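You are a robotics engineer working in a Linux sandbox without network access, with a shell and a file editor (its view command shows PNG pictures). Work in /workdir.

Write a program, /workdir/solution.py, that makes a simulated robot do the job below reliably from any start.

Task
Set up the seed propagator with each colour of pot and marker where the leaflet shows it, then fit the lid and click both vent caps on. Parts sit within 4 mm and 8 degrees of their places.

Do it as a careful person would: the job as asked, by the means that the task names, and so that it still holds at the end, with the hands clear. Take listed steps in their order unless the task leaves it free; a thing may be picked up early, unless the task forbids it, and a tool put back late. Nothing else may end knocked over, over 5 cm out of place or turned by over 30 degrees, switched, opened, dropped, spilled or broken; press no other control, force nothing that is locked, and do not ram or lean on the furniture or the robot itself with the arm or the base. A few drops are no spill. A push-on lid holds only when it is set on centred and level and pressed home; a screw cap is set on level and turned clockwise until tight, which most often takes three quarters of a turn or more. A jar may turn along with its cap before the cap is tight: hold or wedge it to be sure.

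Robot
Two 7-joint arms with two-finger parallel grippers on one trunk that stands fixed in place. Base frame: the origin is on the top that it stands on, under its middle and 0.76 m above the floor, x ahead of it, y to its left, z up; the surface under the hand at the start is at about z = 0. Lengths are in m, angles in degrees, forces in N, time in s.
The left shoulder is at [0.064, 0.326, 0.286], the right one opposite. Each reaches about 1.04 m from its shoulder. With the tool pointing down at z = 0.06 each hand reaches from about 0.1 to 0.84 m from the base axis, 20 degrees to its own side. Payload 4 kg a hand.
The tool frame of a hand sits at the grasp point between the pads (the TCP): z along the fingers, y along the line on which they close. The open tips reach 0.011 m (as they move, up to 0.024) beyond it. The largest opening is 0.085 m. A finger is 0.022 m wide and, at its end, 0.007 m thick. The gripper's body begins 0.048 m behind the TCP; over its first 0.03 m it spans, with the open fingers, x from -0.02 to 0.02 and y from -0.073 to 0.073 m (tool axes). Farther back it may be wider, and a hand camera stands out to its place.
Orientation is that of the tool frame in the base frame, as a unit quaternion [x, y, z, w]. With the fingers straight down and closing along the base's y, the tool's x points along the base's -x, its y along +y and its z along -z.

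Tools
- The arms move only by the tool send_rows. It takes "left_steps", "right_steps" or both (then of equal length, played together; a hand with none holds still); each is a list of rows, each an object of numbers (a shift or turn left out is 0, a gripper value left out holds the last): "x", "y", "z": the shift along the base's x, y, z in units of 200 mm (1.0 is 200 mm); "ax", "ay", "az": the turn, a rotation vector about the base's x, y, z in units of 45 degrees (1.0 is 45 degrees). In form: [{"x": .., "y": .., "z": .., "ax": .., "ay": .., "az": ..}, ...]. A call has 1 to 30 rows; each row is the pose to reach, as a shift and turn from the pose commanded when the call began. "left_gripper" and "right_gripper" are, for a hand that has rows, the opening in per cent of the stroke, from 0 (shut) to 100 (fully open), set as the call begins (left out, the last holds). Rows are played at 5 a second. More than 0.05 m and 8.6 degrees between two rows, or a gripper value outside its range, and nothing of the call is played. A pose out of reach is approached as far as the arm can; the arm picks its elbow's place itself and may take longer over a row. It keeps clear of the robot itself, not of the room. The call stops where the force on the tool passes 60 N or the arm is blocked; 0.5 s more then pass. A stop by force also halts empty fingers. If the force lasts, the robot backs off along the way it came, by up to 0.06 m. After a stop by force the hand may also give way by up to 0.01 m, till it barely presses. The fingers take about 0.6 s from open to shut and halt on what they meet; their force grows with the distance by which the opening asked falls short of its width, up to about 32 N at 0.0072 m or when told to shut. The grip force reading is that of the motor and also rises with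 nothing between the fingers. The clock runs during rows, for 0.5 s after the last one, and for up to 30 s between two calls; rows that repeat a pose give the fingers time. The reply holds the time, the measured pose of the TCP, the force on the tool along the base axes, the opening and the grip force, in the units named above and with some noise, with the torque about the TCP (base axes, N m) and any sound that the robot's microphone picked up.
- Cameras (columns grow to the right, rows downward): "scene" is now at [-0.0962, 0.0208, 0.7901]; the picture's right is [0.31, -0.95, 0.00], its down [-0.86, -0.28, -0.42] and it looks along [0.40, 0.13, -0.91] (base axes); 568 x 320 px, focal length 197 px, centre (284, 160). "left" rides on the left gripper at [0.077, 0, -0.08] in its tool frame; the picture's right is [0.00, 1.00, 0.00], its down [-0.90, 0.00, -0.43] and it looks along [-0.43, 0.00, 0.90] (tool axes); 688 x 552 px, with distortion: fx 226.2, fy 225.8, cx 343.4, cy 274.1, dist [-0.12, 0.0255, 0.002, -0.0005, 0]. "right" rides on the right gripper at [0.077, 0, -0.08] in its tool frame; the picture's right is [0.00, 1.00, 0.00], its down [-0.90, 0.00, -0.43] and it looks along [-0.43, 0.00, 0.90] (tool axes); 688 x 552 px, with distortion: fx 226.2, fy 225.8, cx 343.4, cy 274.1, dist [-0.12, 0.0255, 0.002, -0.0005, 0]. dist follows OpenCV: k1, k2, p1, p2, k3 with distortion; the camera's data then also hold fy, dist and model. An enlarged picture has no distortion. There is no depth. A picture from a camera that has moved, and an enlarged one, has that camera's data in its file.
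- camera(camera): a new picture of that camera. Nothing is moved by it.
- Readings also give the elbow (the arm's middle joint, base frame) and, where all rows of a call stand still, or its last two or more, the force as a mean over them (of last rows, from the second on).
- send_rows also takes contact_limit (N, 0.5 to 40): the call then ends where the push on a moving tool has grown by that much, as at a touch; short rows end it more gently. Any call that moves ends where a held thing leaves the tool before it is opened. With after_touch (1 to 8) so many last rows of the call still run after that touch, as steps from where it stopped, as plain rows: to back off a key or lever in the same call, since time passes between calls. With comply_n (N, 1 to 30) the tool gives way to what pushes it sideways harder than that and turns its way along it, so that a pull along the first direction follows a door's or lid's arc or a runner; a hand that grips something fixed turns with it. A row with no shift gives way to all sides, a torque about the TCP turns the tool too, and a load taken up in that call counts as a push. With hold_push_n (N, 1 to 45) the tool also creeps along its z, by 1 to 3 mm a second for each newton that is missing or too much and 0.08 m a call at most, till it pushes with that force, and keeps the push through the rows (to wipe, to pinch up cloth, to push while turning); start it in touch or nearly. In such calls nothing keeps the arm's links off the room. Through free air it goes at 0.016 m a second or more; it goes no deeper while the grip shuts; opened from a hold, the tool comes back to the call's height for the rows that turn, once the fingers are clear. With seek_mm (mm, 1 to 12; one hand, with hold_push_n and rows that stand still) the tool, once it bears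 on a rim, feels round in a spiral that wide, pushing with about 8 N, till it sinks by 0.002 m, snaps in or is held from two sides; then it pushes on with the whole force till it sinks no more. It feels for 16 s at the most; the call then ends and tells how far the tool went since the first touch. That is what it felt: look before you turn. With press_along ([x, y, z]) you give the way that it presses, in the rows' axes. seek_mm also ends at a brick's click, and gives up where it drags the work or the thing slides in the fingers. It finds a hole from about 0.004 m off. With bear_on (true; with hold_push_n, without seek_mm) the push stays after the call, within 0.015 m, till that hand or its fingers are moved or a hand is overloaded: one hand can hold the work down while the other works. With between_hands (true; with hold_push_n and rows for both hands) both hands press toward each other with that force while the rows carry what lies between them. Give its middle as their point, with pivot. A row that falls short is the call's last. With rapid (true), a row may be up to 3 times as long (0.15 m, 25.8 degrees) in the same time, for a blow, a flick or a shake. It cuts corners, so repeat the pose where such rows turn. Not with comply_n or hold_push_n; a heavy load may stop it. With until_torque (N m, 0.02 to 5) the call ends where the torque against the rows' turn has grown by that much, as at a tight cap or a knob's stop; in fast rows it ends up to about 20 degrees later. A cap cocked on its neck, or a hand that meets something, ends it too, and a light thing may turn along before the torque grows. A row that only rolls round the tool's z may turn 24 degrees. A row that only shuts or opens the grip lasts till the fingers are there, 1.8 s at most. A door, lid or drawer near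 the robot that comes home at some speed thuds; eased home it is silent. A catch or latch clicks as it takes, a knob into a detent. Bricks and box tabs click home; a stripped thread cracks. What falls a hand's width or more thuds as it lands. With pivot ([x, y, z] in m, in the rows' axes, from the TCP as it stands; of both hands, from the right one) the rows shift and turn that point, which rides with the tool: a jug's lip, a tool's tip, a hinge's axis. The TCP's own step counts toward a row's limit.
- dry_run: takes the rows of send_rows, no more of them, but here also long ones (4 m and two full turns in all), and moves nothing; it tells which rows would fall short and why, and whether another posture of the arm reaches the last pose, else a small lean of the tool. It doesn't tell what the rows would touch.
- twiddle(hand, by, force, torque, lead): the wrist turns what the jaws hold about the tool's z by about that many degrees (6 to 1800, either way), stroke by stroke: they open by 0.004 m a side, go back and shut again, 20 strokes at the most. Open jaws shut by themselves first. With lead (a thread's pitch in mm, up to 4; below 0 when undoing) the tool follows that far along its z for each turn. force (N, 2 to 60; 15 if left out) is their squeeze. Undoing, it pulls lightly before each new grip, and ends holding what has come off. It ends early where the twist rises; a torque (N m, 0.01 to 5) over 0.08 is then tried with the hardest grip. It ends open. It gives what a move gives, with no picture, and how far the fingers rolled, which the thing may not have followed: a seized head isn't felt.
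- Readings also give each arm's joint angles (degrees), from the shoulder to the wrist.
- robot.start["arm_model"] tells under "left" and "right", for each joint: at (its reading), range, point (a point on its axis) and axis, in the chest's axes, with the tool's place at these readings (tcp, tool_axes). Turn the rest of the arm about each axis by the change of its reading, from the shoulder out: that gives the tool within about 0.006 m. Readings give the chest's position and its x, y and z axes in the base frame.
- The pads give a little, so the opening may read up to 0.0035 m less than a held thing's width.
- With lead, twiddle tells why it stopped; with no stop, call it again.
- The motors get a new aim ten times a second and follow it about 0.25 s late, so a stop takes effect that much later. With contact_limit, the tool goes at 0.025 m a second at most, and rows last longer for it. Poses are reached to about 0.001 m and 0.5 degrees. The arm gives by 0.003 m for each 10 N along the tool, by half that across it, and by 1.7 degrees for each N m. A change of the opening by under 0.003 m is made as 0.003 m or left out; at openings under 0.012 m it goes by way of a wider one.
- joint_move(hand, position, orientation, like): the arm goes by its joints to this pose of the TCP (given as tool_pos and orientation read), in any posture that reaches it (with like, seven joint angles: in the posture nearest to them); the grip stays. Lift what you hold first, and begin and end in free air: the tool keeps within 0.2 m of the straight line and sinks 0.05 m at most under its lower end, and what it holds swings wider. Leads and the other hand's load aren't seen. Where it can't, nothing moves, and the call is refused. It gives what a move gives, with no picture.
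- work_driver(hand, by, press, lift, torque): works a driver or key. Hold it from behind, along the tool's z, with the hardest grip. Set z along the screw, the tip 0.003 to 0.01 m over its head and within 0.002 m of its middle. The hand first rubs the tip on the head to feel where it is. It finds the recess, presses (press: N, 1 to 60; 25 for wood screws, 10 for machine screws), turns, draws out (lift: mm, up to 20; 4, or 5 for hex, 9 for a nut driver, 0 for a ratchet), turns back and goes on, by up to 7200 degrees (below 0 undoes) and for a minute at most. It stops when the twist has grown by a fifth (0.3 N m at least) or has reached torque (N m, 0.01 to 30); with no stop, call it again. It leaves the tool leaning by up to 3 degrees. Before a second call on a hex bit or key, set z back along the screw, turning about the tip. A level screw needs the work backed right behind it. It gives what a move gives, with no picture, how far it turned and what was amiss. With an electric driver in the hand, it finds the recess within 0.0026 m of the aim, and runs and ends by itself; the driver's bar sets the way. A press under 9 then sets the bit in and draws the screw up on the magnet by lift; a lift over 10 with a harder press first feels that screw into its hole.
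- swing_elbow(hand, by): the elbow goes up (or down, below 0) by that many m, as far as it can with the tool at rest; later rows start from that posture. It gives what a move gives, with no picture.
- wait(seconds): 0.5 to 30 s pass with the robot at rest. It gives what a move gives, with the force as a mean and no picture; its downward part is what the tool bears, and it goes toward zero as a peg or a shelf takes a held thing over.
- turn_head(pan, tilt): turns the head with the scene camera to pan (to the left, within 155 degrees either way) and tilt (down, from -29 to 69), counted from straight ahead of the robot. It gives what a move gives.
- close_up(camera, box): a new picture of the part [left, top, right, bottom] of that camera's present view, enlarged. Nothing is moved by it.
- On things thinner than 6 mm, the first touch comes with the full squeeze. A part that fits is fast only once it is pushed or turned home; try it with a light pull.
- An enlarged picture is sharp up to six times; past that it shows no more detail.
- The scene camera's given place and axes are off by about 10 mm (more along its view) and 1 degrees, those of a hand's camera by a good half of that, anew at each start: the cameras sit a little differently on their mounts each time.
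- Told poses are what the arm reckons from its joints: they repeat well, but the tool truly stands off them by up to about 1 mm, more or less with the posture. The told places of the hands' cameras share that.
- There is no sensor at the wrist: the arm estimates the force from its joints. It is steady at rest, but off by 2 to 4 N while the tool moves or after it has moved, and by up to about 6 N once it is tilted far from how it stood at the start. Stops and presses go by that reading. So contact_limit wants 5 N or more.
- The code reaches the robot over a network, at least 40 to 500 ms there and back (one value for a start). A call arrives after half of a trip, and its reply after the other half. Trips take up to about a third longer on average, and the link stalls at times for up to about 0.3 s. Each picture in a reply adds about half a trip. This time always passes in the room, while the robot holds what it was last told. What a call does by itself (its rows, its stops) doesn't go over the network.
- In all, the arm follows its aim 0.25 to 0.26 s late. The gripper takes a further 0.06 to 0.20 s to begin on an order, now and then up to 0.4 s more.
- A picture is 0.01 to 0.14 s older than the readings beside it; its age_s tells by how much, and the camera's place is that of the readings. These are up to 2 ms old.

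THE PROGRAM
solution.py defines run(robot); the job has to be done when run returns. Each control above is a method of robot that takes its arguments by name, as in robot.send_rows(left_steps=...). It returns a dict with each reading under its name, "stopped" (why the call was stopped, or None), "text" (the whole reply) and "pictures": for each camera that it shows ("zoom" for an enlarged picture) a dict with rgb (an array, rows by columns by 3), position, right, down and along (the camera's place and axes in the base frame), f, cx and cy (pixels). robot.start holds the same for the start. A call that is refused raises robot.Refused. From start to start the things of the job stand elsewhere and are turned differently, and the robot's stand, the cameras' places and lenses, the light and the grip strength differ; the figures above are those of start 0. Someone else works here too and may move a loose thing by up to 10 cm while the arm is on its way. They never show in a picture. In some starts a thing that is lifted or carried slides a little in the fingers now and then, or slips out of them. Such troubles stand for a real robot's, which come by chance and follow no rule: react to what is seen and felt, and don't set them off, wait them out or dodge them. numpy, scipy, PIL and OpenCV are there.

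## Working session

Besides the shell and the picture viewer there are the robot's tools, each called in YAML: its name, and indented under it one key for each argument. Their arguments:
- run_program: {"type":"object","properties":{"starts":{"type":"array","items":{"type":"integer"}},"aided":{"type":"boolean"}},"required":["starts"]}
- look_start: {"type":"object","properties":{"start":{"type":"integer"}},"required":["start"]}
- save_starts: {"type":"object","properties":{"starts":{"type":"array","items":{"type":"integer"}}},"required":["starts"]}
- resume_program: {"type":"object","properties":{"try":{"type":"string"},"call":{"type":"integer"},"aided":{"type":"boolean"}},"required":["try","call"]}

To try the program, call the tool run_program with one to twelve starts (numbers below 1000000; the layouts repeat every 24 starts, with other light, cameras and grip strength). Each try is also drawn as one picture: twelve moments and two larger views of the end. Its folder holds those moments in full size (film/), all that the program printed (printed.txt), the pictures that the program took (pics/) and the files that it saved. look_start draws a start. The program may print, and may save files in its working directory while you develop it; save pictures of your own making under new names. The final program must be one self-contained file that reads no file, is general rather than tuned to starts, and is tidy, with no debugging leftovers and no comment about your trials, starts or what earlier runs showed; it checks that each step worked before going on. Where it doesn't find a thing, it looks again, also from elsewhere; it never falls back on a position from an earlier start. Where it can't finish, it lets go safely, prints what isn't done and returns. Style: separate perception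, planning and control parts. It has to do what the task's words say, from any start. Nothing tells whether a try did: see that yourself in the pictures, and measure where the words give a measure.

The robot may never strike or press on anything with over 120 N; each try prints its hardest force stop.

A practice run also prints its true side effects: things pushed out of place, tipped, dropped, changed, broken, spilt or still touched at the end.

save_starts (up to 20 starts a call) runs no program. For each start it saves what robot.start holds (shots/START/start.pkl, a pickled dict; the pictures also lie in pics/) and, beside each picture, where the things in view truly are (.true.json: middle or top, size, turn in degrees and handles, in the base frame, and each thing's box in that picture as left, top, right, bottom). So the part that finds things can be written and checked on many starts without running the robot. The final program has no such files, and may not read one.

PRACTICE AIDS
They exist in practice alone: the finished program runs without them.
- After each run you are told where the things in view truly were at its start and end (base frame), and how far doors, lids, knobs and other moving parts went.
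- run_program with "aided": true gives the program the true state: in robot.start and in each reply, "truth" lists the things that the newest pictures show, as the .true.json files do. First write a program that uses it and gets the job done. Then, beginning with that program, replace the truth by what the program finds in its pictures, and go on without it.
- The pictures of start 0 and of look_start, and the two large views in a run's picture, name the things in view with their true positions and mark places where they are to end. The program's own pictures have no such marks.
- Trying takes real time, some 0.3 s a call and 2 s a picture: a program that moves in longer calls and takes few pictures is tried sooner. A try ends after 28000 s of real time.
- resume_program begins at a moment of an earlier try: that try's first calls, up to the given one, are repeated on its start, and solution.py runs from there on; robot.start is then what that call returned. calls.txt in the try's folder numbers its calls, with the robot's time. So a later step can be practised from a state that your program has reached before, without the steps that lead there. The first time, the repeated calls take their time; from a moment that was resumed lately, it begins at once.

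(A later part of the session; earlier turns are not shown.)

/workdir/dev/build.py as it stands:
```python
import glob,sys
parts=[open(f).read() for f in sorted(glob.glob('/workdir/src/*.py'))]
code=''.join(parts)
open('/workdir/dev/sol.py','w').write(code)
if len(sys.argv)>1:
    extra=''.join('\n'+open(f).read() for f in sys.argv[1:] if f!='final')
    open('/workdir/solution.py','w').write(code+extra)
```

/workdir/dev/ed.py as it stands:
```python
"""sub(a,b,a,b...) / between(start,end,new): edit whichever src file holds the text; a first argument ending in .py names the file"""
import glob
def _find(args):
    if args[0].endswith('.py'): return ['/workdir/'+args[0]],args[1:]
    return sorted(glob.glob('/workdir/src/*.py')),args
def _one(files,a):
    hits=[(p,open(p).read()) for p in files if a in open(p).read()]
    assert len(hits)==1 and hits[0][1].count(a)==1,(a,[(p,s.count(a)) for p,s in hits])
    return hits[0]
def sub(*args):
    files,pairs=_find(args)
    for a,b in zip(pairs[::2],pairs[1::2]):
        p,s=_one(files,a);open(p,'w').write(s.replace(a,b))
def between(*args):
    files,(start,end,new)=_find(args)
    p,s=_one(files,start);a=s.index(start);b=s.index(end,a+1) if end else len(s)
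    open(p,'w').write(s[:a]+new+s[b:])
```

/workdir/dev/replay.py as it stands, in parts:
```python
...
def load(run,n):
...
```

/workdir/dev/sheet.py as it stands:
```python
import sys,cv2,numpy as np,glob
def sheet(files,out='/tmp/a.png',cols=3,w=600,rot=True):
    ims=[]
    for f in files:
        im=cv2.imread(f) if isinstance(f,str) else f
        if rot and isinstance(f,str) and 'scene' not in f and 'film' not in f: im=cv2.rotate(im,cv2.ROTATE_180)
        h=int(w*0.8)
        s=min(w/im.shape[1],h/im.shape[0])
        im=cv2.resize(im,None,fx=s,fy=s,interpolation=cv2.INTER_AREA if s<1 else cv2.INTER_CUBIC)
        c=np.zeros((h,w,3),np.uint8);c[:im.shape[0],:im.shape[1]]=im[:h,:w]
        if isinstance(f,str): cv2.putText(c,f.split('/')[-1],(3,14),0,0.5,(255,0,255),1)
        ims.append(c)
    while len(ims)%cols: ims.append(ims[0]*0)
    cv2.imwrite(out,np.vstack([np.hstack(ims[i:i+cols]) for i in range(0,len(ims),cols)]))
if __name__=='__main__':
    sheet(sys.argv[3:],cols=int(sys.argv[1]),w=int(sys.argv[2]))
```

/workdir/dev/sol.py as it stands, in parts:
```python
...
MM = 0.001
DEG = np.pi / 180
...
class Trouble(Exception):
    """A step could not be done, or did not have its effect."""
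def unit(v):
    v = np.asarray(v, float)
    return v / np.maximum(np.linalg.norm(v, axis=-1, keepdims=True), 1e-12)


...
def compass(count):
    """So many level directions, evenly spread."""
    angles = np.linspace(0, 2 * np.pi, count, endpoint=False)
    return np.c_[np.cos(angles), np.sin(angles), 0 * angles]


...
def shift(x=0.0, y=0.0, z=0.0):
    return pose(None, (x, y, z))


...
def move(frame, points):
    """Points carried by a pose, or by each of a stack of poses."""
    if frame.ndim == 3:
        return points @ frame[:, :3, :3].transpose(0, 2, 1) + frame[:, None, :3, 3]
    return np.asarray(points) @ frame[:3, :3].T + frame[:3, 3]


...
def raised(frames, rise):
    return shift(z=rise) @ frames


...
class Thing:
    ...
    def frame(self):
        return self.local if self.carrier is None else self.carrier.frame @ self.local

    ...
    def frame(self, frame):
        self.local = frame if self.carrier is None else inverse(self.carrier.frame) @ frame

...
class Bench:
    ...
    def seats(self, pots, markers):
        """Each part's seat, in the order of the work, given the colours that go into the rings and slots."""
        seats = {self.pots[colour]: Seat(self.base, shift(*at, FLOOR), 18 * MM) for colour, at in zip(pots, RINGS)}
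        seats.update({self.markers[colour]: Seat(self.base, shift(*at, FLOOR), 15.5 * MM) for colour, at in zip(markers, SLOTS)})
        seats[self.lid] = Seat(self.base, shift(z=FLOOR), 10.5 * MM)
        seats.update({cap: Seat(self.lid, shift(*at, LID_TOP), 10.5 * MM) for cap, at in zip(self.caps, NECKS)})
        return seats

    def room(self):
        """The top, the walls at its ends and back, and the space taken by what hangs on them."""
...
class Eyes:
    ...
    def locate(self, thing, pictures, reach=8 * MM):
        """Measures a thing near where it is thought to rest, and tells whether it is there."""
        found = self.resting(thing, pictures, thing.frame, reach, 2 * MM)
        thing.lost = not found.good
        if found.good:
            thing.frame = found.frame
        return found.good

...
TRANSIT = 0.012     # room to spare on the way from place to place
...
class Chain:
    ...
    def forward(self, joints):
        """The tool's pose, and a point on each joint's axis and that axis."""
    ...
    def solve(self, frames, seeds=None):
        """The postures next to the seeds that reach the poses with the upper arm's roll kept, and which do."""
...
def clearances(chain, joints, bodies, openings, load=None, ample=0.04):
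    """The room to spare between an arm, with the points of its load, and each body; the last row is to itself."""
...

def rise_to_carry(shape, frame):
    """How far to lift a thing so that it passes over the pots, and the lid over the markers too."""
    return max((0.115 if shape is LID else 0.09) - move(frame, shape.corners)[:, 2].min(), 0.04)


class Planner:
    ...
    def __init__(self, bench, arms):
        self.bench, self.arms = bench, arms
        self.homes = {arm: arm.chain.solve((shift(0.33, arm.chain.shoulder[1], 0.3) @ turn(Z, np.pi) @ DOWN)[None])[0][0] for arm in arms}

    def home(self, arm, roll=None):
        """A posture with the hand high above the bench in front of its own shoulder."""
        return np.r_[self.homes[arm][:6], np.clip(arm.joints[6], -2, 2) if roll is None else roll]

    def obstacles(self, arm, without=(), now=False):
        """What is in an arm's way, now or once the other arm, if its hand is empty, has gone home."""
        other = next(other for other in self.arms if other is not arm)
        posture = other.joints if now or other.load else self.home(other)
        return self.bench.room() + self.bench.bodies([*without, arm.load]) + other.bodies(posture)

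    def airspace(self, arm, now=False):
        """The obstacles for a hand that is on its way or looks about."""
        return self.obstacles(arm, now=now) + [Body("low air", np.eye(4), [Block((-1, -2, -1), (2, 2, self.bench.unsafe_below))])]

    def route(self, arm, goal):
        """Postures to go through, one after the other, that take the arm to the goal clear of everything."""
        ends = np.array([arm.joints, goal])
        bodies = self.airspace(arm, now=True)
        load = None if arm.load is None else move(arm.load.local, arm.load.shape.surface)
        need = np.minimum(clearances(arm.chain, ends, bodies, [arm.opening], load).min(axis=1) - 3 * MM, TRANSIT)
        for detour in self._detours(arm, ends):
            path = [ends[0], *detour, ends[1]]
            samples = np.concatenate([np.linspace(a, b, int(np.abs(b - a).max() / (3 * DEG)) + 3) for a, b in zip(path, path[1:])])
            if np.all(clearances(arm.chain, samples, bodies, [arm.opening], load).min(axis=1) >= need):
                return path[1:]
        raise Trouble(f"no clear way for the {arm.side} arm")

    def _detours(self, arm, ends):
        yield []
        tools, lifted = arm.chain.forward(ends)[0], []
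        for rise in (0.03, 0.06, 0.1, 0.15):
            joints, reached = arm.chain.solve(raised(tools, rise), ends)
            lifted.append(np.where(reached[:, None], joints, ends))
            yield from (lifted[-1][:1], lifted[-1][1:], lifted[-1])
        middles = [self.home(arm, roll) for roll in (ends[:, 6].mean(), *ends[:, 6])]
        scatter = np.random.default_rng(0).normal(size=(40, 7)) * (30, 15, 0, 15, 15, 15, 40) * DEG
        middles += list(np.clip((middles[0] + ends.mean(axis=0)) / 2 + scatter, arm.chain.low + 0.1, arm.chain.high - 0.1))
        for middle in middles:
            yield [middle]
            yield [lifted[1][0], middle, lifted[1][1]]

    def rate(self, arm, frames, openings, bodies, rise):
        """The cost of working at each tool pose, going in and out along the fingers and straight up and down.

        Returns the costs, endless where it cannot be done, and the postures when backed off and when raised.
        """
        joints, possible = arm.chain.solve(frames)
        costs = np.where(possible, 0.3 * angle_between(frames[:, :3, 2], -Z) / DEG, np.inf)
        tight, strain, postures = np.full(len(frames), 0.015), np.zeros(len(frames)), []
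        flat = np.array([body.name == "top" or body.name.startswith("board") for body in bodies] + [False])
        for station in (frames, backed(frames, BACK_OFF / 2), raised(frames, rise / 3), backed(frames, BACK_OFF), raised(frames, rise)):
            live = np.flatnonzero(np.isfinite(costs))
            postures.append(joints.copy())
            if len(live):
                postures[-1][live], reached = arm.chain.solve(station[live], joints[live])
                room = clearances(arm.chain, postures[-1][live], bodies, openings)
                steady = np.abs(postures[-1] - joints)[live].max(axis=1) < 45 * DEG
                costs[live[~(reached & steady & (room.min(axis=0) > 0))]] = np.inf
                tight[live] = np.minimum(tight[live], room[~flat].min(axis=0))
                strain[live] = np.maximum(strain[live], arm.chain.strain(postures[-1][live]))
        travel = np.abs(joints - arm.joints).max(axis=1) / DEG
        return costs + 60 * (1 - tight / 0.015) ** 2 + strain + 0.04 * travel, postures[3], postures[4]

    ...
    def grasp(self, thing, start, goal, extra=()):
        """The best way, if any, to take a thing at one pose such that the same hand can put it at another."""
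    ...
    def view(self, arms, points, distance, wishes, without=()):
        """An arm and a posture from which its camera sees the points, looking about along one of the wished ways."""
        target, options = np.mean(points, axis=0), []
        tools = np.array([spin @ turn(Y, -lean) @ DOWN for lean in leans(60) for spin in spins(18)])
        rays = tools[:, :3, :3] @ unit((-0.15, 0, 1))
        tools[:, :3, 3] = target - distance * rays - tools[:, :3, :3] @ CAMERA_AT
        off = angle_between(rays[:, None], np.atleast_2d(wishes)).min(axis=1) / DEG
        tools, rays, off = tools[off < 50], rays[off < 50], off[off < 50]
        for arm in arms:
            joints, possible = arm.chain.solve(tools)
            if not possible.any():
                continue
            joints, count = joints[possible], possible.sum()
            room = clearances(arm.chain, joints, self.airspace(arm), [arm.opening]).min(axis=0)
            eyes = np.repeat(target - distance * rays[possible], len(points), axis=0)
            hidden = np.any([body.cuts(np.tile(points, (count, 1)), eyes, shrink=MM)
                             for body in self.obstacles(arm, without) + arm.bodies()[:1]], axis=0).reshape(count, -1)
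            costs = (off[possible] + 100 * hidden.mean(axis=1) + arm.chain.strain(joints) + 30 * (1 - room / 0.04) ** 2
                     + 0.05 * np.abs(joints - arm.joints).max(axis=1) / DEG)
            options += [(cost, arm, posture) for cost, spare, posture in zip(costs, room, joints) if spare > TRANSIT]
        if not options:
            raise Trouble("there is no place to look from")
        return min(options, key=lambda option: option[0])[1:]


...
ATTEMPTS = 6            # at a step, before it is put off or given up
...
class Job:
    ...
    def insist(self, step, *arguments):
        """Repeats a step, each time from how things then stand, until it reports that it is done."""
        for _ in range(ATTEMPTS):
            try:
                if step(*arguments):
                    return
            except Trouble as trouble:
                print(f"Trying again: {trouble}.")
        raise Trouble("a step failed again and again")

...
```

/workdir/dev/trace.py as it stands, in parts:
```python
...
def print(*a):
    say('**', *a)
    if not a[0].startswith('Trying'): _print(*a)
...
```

```bash
cd /workdir; grep -n -B8 -A3 -m1 "no clear way" runs/012_start49/log.txt | cut -c1-170; echo; grep -n -B8 -A3 -m1 "no clear way" runs/012_start51/log.txt | cut -c1-170;  echo; grep -n -B6 -A3 -m1 "no clear way" runs/012_start60/log.txt | cut -c1-170
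```

```text
39-[115 218s 264r]   near [-0.3 -0.3 22.   0.1 -0.2 -0.3]
40-[117 222s 269r]   push 10  [ 0.6 -0.2 -0.8 -0.1 -0.   0.2] [-2.3, 2.2, 9.5]
41-[120 226s 273r]   locate yellow pot True q0.95 t0.91 n186 err [-0.4  0.   0.4] tilt 0.0/0
42-[120 226s 273r] PLACED yellow pot 0.5 mm 0.0 deg
43-[120 226s 273r] take blue pot to base [168.2 -58.   16.7]
44-[126 235s 282r]   locate blue pot True q0.95 t0.64 n249 err [-0.6 -0.3  0.5] tilt 0.0/0
45-[126 235s 282r] ** Trying again: the blue pot is not where it was.
46-[126 235s 282r] take blue pot to base [168.2 -58.   16.7]
47:[127 239s 286r] ** Trying again: no clear way for the right arm.
48-[127 239s 287r] take blue pot to base [168.2 -58.   16.7]
49-[127 239s 289r] ** Trying again: no clear way for the right arm.
50-[127 239s 290r] take blue pot to base [168.2 -58.   16.7]

78-[203 410s 445r]   locate yellow marker True q1.00 t0.96 n82 err [ 0.3  0.2 -0.4] tilt 0.0/0 yaw 86.7/-93.0
79-[203 410s 445r] PLACED yellow marker 0.9 mm 0.1 deg
80-[203 410s 446r] take blue marker to base [315.4 -44.2  16.4]
81-[206 416s 451r]   locate blue marker True q0.99 t0.94 n84 err [-0.4  0.5 -0.5] tilt 0.0/0 yaw 89.8/-90.0
82-[209 422s 456r]   locate blue marker True q1.00 t0.88 n99 err [-0.2  0.4 -0.3] tilt 0.0/0 yaw 89.8/-90.0
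83-[210 424s 457r]   seize left lean 0 tool tilt 0 open 2.8 N 39.4
84-[215 433s 468r]   held q0.98 t0.62 n60 fits 1 change [ 0.9  0.6  1.   0.2 -1.  -0.2] err [0.2 0.3 0.9] tilt 1.0/0 yaw 86.5/-93.0
85-[216 433s 470r]   locate base True q0.90 t0.84 n451 err [-0.  -0.   0.1] tilt 0.0/0 yaw -93.2/-93.0
86:[216 433s 471r] ** Trying again: no clear way for the right arm.
87-[218 436s 475r]   held q1.00 t0.99 n77 fits 1 change [-0.7  0.5  1.5  0.3 -0.3 -0.1] err [0.2 0.2 1.5] tilt 0.2/1 yaw 86.9/-93.0
88-[219 436s 477r]   locate base True q0.88 t0.83 n449 err [-0.  -0.   0.1] tilt 0.0/0 yaw -93.2/-93.0
89-[219 436s 478r] ** Trying again: no clear way for the right arm.

98-[216 395s 477r] take blue marker to base [ 279.6 -138.9   16.8]
99-[220 404s 483r]   locate blue marker True q0.85 t0.75 n80 err [ 0.2  0.5 -0.9] tilt 0.0/0 yaw 88.6/-91.0
100-[223 409s 487r]   locate blue marker True q0.75 t0.59 n88 err [ 0.7  0.3 -0.1] tilt 0.0/0 yaw 87.1/-91.0
101-[224 411s 489r]   seize left lean 0 tool tilt 0 open 2.7 N 37.9
102-[229 419s 500r]   held q0.98 t0.97 n61 fits 1 change [ 1.3  0.4  0.8  0.2 -1.   0.5] err [0.6 0.4 0.4] tilt 0.9/0 yaw 91.9/-88.0
103-[230 419s 501r]   locate base True q0.91 t0.82 n467 err [ 0.4 -0.3  0.2] tilt 0.0/0 yaw -88.7/-89.0
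104:[230 419s 503r] ** Trying again: no clear way for the right arm.
105-[233 423s 508r]   held q0.98 t0.96 n61 fits 1 change [-0.3  1.   0.4 -0.  -0.1 -0.1] err [0.6 0.4 0.3] tilt 0.3/1 yaw 91.4/-88.0
106-[234 423s 509r]   locate base True q0.91 t0.82 n464 err [ 0.2 -0.3  0.1] tilt 0.0/0 yaw -88.7/-89.0
107-[234 423s 511r] ** Trying again: no clear way for the right arm.
```

```bash
cd /workdir; cat > /tmp/p2.py <<'E'
import sys;sys.path.insert(0,'/workdir/dev')
from replay import *
import time
C=['yellow','blue','white','red']
def diag(j,arm,goal):
    pl=j.planner;bodies=pl.airspace(arm,now=True);names=[b.name for b in bodies]+['self']
    S=np.linspace(arm.joints,goal,12);t0=time.time();room=clearances(arm.chain,S,bodies,[arm.opening]);print('dt',time.time()-t0)
    print(arm.side,'from',arm.joints/DEG,'to',goal/DEG,'tool',arm.chain.forward(goal[None])[0][0][:3,3]/MM)
    print([f"{names[i]} {room[i,k]/MM:.0f}" for k,i in enumerate(room.argmin(axis=0))])
j,a,p=load('012_start51',216);j.bench.unsafe_below=.075;th=a.load
faces=np.array([w for w in compass(16) if abs(w@th.frame[:3,1])>.65])
arm,q=j.planner.view([j.arms[1]],move(th.frame,th.shape.surface),.2+th.shape.reach,unit(faces-.6*Z),[th]);print(a.joints/DEG,a.frame[:3,3]/MM);diag(j,arm,q)
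j,a,p=load('012_start49',126);b=j.bench;b.unsafe_below=.075;th=j.by['blue pot'];j.eyes.locate(th,[p]);seats=b.seats(C,C)
g=j.planner.grasp(th,th.frame,seats[th].frame);print(g.cost,g.hold.lean/DEG)
a.joints=j.planner.home(a);a.frame=a.chain.forward(a.joints[None])[0][0];print('home',a.joints/DEG,a.chain.forward(a.joints[None])[1][0][[1,3,5]]/MM, a.chain.low/DEG,a.chain.high/DEG)
diag(j,g.arm,g.posture)
E
python3 /tmp/p2.py
```

```text
[53.7 27.8 -2.8 96.8  1.7 55.6 36. ] [315.3 -45.  170.5]
dt 0.004561901092529297
right from [ -0.7  -4.   -0.4 111.9   0.   72.1 114.7] to [ 99.3  -7.9   0.  137.7  56.6  56.3  64.9] tool [234.9 -74.  282.1]
['rack 3', 'rack -1', 'rack -6', 'rack -10', 'rack -13', 'rack -14', 'rack -13', 'left hand -22', 'left hand -24', 'left hand -9', 'left hand -8', 'left hand 16']
47.902540524430954 0.0
home [ -0.3  -4.    0.  111.8  -0.   72.2  25.9] [[ 60.2 335.3 285.8]
 [ 30.6 335.1 705.6]
 [330.  330.  609.5]] [-175. -126. -175.    2. -175. -117. -175.] [175. 126. 175. 145. 175. 117. 175.]
dt 0.004526853561401367
right from [  4.4  -4.2   4.1 112.    0.5  72.1 -92.8] to [ 79.2  60.1   0.   40.7   0.   79.2 -81.7] tool [185.4 331.7 126.8]
['rack 1', 'rack 27', 'rack 34', 'drawers 4', 'drawers -20', 'drawers -29', 'drawers -23', 'drawers -1', 'left hand 25', 'left hand -29', 'left hand -36', 'left arm 5']
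```

```bash
cd /workdir; python3 - <<'E'
import sys;sys.path.insert(0,'dev')
from ed import *
between('    def route(self, arm, goal):','    def rate(','''    def route(self, arm, goal):
        """Postures to go through, one after the other, that take the arm to the goal clear of everything."""
        ends, bodies = np.array([arm.joints, goal]), self.airspace(arm, now=True)
        load = None if arm.load is None else move(arm.load.local, arm.load.shape.surface)
        need = np.minimum(clearances(arm.chain, ends, bodies, [arm.opening], load).min(axis=1) - 3 * MM, TRANSIT)

        def clear(*path):
            samples = [np.linspace(a, b, int(np.abs(b - a).max() / (2.5 * DEG)) + 3) for a, b in zip(path, path[1:])]
            return np.all(clearances(arm.chain, np.concatenate(samples), bodies, [arm.opening], load).min(axis=1) >= need)

        if clear(*ends):
            return [goal]
        for rise in (0.03, 0.06, 0.1, 0.15):
            joints, reached = arm.chain.solve(raised(arm.chain.forward(ends)[0], rise), ends)
            for detour in (joints[:1], joints[1:], joints) if reached.all() else ():
                if clear(ends[0], *detour, goal):
                    return [*detour, goal]
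        corners = np.array([*ends, self.home(arm, goal[6])])
        spread = np.array([30, 20, 0, 25, 40, 30, 50]) * DEG
        limits = (np.maximum(corners.min(axis=0) - spread, arm.chain.low + 3 * DEG),
                  np.minimum(corners.max(axis=0) + spread, arm.chain.high - 3 * DEG))
        path = grow_trees(ends, lambda: self.chance.uniform(*limits), clear)
        if path is None:
            raise Trouble(f"no clear way for the {arm.side} arm")
        return straightened(path, clear)

''')
sub('''def rise_to_carry(''','''def grow_trees(ends, draw, clear, stride=20 * DEG):
    """A path between two postures, found by growing a tree from each toward random postures; or None."""
    trees = [[[end]] for end in ends]

    def nearest(tree, posture):
        return tree[np.argmin(np.linalg.norm(np.array([branch[-1] for branch in tree]) - posture, axis=1))]

    for side in [0, 1] * 500:
        aim = draw()
        branch = nearest(trees[side], aim)
        tip = branch[-1] + stride * unit(aim - branch[-1])
        if clear(branch[-1], tip):
            trees[side].append(branch + [tip])
            other = nearest(trees[1 - side], tip)
            if clear(tip, other[-1]):
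                return (branch + [tip] + other[::-1])[::1 - 2 * side]
    return None


def straightened(path, clear):
    """The path without its start and without the postures that can be passed by."""
    kept = [0]
    while kept[-1] < len(path) - 1:
        ahead = range(len(path) - 1, kept[-1] + 1, -1)
        kept.append(next((index for index in ahead if clear(path[kept[-1]], path[index])), kept[-1] + 1))
    return [path[index] for index in kept[1:]]


def rise_to_carry(''',
'''        self.bench, self.arms = bench, arms
        self.homes = {arm: arm.chain.solve((shift(0.33,''','''        self.bench, self.arms = bench, arms
        self.chance, self.doubt = np.random.default_rng(0), 0
        self.homes = {arm: arm.chain.solve((shift(0.36,''',
'''    def obstacles(''','''    def whim(self, count):
        """Random extra costs that grow with the doubt, so that a step that failed is tried in another way."""
        return self.chance.uniform(0, 12 * self.doubt, count)

    def obstacles(''',
'+ strain + 0.04 * travel, postures[3]','+ strain + 0.04 * travel + self.whim(len(costs)), postures[3]',
'+ 0.05 * np.abs(joints - arm.joints).max(axis=1) / DEG)','+ 0.05 * np.abs(joints - arm.joints).max(axis=1) / DEG + self.whim(count))',
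'''        for _ in range(ATTEMPTS):
            try:
                if step(*arguments):
                    return
            except Trouble as trouble:
                print(f"Trying again: {trouble}.")
''','''        self.planner.doubt = 0
        for _ in range(ATTEMPTS):
            try:
                if step(*arguments):
                    return
            except Trouble as trouble:
                print(f"Trying again: {trouble}.")
                self.planner.doubt += 1
''')
E
python3 dev/build.py; sed -i 's/^    print(\[f"{names.*/&\n    t0=time.time();print([x\/DEG for x in pl.route(arm,goal)],time.time()-t0)/' /tmp/p2.py; python3 /tmp/p2.py | grep array; for s in 48 51 53 56 61; do grep -m3 "held FAILED" runs/012_start$s/log.txt | cut -c1-150; done; grep -A14 -m1 "take yellow pot" runs/012_start56/log.txt | cut -c1-150
```

```text
[array([ -8.8,  -2.9,  -0.3, 127.2,  20.6,  80.9,  99.3]), array([103.6,  -2.9,  -0.2, 131.4,  27.5,  76.6,  76.8]), array([ 99.3,  -7.9,   0. , 137.7,  56.6,  56.3,  64.9])] 0.8965208530426025
[array([  73.2,    1. ,    2.1,   77. ,    7. ,   77.4, -109.8]), array([ 77.2,  49. ,   0.9,  54.7,  -3. ,  84.9, -87.4]), array([ 79.2,  60.1,   0. ,  40.7,   0. ,  79.2, -81.7])] 0.35146546363830566
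[221 415s 469r]   held FAILED 0 err [0.3 0.4 1.7] tilt 1.3/0 yaw 88.2/-92.0
[356 708s 797r]   held FAILED 0.8235294117647058 err [-0.   2.  -0.5] tilt 1.9/0 yaw -93.7/87.0
[130 256s 318r]   held FAILED 0.6527777777777778 err [ 0.2 -1.1 -0.2] tilt 83.0/84
[134 270s 343r]   held FAILED 0.6018957345971564 err [ 0.2 -0.9 -0.5] tilt 83.1/84
[145 304s 396r]   held FAILED 0.5898617511520737 err [ 0.8 -0.9 -0.3] tilt 83.0/81
[113 240s 305r]   held FAILED 0.655367231638418 err [-0.  -1.1  0.2] tilt 83.1/84
[117 258s 333r]   held FAILED 0.6574585635359116 err [0.4 0.2 0.9] tilt 83.1/84
[120 271s 362r]   held FAILED 0.6538461538461539 err [0.4 0.1 0.9] tilt 83.1/84
[193 392s 477r]   held FAILED 0 err [0.3 1.8 0.8] tilt 1.0/0 yaw 90.0/-90.0
[201 402s 491r]   held FAILED 0 err [0.3 1.  0.8] tilt 0.2/1 yaw 90.0/-90.0
[209 411s 506r]   held FAILED 0 err [0.4 0.7 1.1] tilt 0.1/1 yaw 89.7/-90.0
[69 137s 190r] take yellow pot to None [301.1 421.1  22.7]
[74 157s 204r]   locate yellow pot False q0.65 t0.59 n238 err [ 0.8 -0.3 -1.2] tilt 85.0/83
[74 157s 204r] ** Trying again: the yellow pot is not where it was.
[74 157s 204r] scan [320.1 410.7   0. ] [ 0.4  0.  -0.9] ['yellow pot']
[79 163s 212r]   spot yellow pot err [2.2 0.2 0.4] tilt 84.1/83 zooms 1
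[79 163s 221r] take yellow pot to None [301.1 421.1  22.7]
[84 180s 233r]   locate yellow pot False q0.65 t0.59 n238 err [ 0.8 -0.5 -1.5] tilt 84.9/83
[84 180s 233r] ** Trying again: the yellow pot is not where it was.
[84 180s 233r] scan [321.2 411.2   0. ] [ 0.4  0.  -0.9] ['yellow pot']
[89 186s 242r]   spot yellow pot err [1.9 0.  0.9] tilt 84.3/83 zooms 1
[89 186s 251r] take yellow pot to None [301.1 421.1  22.7]
[94 203s 262r]   locate yellow pot False q0.63 t0.58 n238 err [ 0.7 -0.5 -1.2] tilt 85.0/83
[94 203s 262r] ** Trying again: the yellow pot is not where it was.
[94 203s 262r] scan [320.9 411.    0. ] [ 0.4  0.  -0.9] ['yellow pot']
[99 209s 270r]   spot yellow pot err [ 2.8  0.2 -0.3] tilt 84.0/83 zooms 1
```

```bash
cd /workdir; grep -B3 -A1 "does not sit" runs/012_start50/log.txt | head -12| cut -c1-170; python3 dev/show.py "012_start56,74,yellow pot" "012_start56,113,yellow pot" "012_start53,130,yellow pot" "012_start48,221,blue marker" "012_start61,193,blue marker" "012_start51,356,blue marker"
```

```text
[300 572s 657r]   locate blue marker True q0.87 t0.70 n239 err [-0.6  1.   0.1] tilt 0.0/0 yaw 94.5/-85.0
[300 572s 657r]   locate white marker True q0.93 t0.87 n223 err [0.3 0.8 0.2] tilt 0.0/0 yaw 94.4/-86.0
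[300 572s 657r]   locate red marker False q0.62 t0.61 n198 err [-0.6  0.7 -0.2] tilt 0.0/0 yaw -89.2/94.0
[300 572s 657r] ** The red marker does not sit right.
[300 572s 657r] INSPECT False [(0.9, 0.0), (0.9, 0.0), (0.7, 0.0), (0.9, 0.0), (0.8, 2.0), (0.8, 0.8), (0.7, 0.9), (1.2, 1.6)]
--
[338 639s 733r]   locate blue marker True q0.84 t0.68 n239 err [0.3 0.2 0.1] tilt 0.0/0 yaw 94.6/-85.0
[338 639s 733r]   locate white marker True q0.91 t0.84 n223 err [0.3 0.9 0.2] tilt 0.0/0 yaw 94.2/-86.0
[338 639s 733r]   locate red marker False q0.61 t0.60 n199 err [-0.9  1.2 -0.3] tilt 0.0/0 yaw 90.1/93.0
[338 639s 733r] ** The red marker does not sit right.
[338 639s 733r] INSPECT False [(0.9, 0.0), (0.9, 0.0), (0.7, 0.0), (0.9, 0.0), (0.6, 1.7), (0.8, 0.7), (0.7, 1.1), (1.2, 1.9)]
--
012_start56 74 yellow pot 0.82 234 [320.4 410.6  25.9] 83.27691580759671 [0.319, 0.411, 0.026]
012_start56 113 yellow pot 0.62 182 [320.1 440.2 114.2] 83.52112403142544 [0.32, 0.441, 0.115]
012_start53 130 yellow pot 0.67 217 [319.7 580.  116.1] 85.63440123876825 [0.32, 0.581, 0.116]Traceback (most recent call last):
  File "/workdir/dev/show.py", line 17, in <module>
    j,a,p=load(run,int(n));th=j.by[name];th.lost=False
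          ~~~~^^^^^^^^^^^^
  File "/workdir/dev/replay.py", line 10, in load
    d=pickle.load(open(f'/workdir/runs/{run}/p{n:04d}.pkl','rb'))
                  ~~~~^^^^^^^^^^^^^^^^^^^^^^^^^^^^^^^^^^^^^^^^^^
FileNotFoundError: [Errno 2] No such file or directory: '/workdir/runs/012_start48/p0221.pkl'
```

View /tmp/a.png

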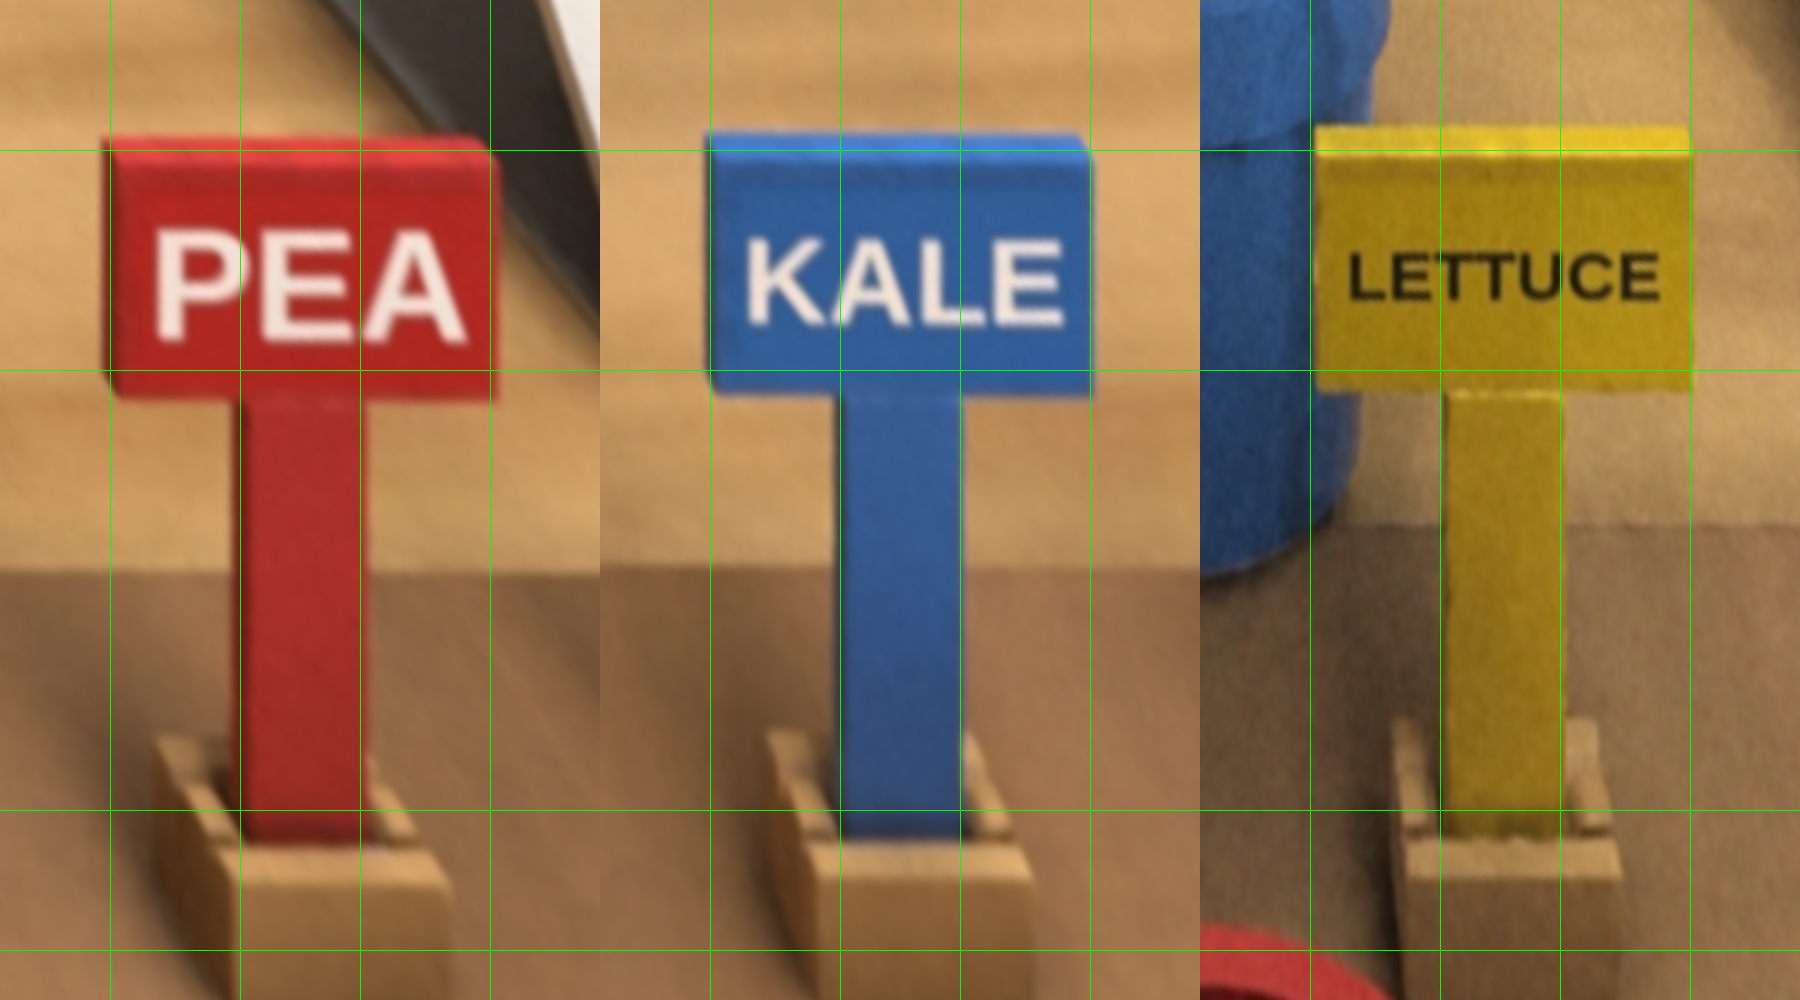

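```bash
cd /workdir; sed -i 's/j,a,p=load(run,int(n));/n=max(k for k in numbers(run) if k<=int(n));j,a,p=load(run,n);/' dev/show.py; python3 dev/show.py "012_start56,74,yellow pot" "012_start56,113,yellow pot" "012_start53,130,yellow pot" "012_start48,221,blue marker" "012_start61,193,blue marker" "012_start51,356,blue marker"
```

```text
012_start56 74 yellow pot 0.82 234 [320.4 410.6  25.9] 83.27691580759671 [0.319, 0.411, 0.026]
012_start56 113 yellow pot 0.62 182 [320.1 440.2 114.2] 83.52112403142544 [0.32, 0.441, 0.115]
012_start53 130 yellow pot 0.67 217 [319.7 580.  116.1] 85.63440123876825 [0.32, 0.581, 0.116]
012_start48 220 blue marker 0.0 0 [307.3   5.4 129.7] 1.3476970199868679 [0.307, 0.005, 0.128]
012_start61 192 blue marker 0.0 0 [320.3 -53.2 130.8] 0.9959641239719891 [0.32, -0.054, 0.13]
012_start51 354 blue marker 0.94 16 [313.2 -44.  130.8] 1.610049789202321 [0.314, -0.046, 0.131]
```

View /tmp/a.png

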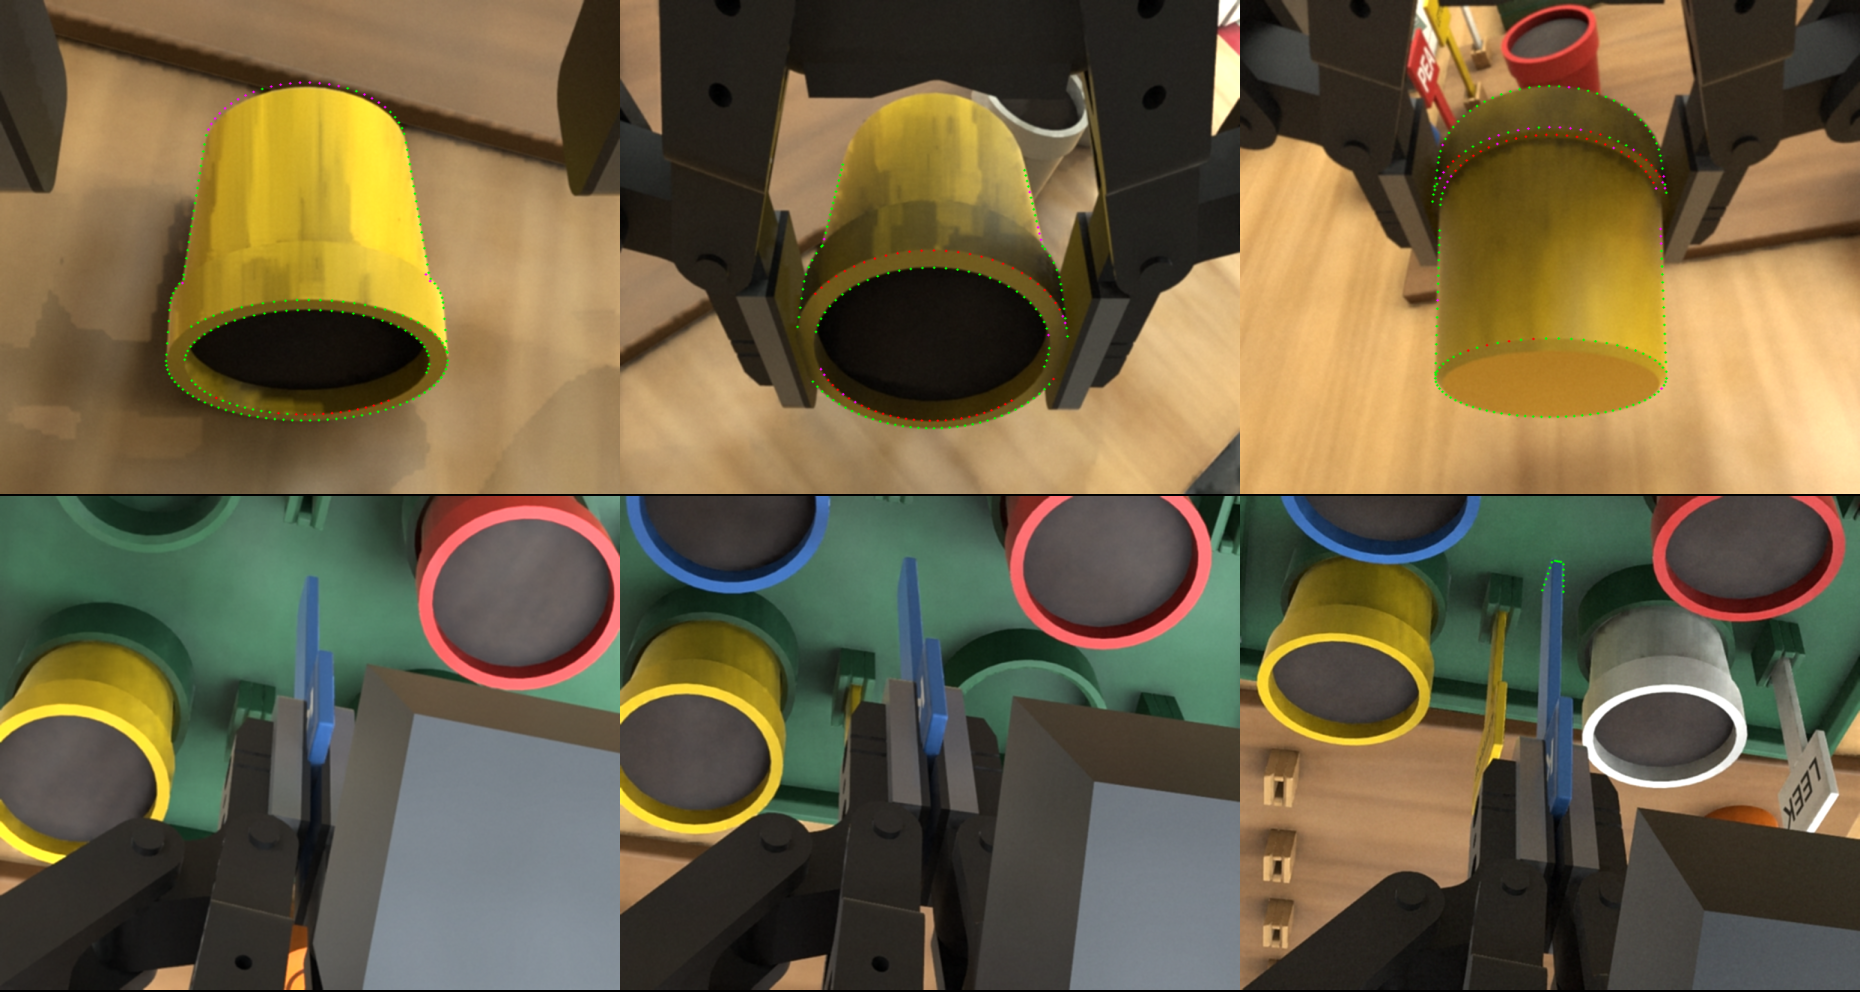

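```bash
cd /workdir; wc -l src/*.py dev/*.py; ls runs | tail -20
```

```text
   231 src/a_geometry.py
   102 src/b_shapes.py
   236 src/c_things.py
   236 src/d_vision.py
   137 src/e_search.py
   175 src/f_eyes.py
   330 src/g_planning.py
   103 src/h_control.py
   340 src/i_job.py
     7 dev/build.py
    43 dev/bundle.py
    17 dev/ed.py
    33 dev/fake.py
    16 dev/layouts.py
    88 dev/lib0.py
    11 dev/m2.py
    39 dev/m3.py
    30 dev/measure_base.py
    37 dev/replay.py
    16 dev/sheet.py
    22 dev/show.py
  1890 dev/sol.py
    42 dev/t_col.py
    43 dev/t_drop.py
    46 dev/t_fit.py
    22 dev/t_plan.py
    17 dev/t_search.py
    40 dev/t_wide.py
   107 dev/trace.py
    10 dev/viz.py
    59 dev/x1.py
     9 dev/x2.py
  4534 total
006_start24
007_start0
008_start0
009_start0
010_start25
010_start29
010_start37
010_start46
011_start24
011_start25
011_start29
011_start36
012_start48
012_start49
012_start50
012_start51
012_start53
012_start56
012_start60
012_start61
```

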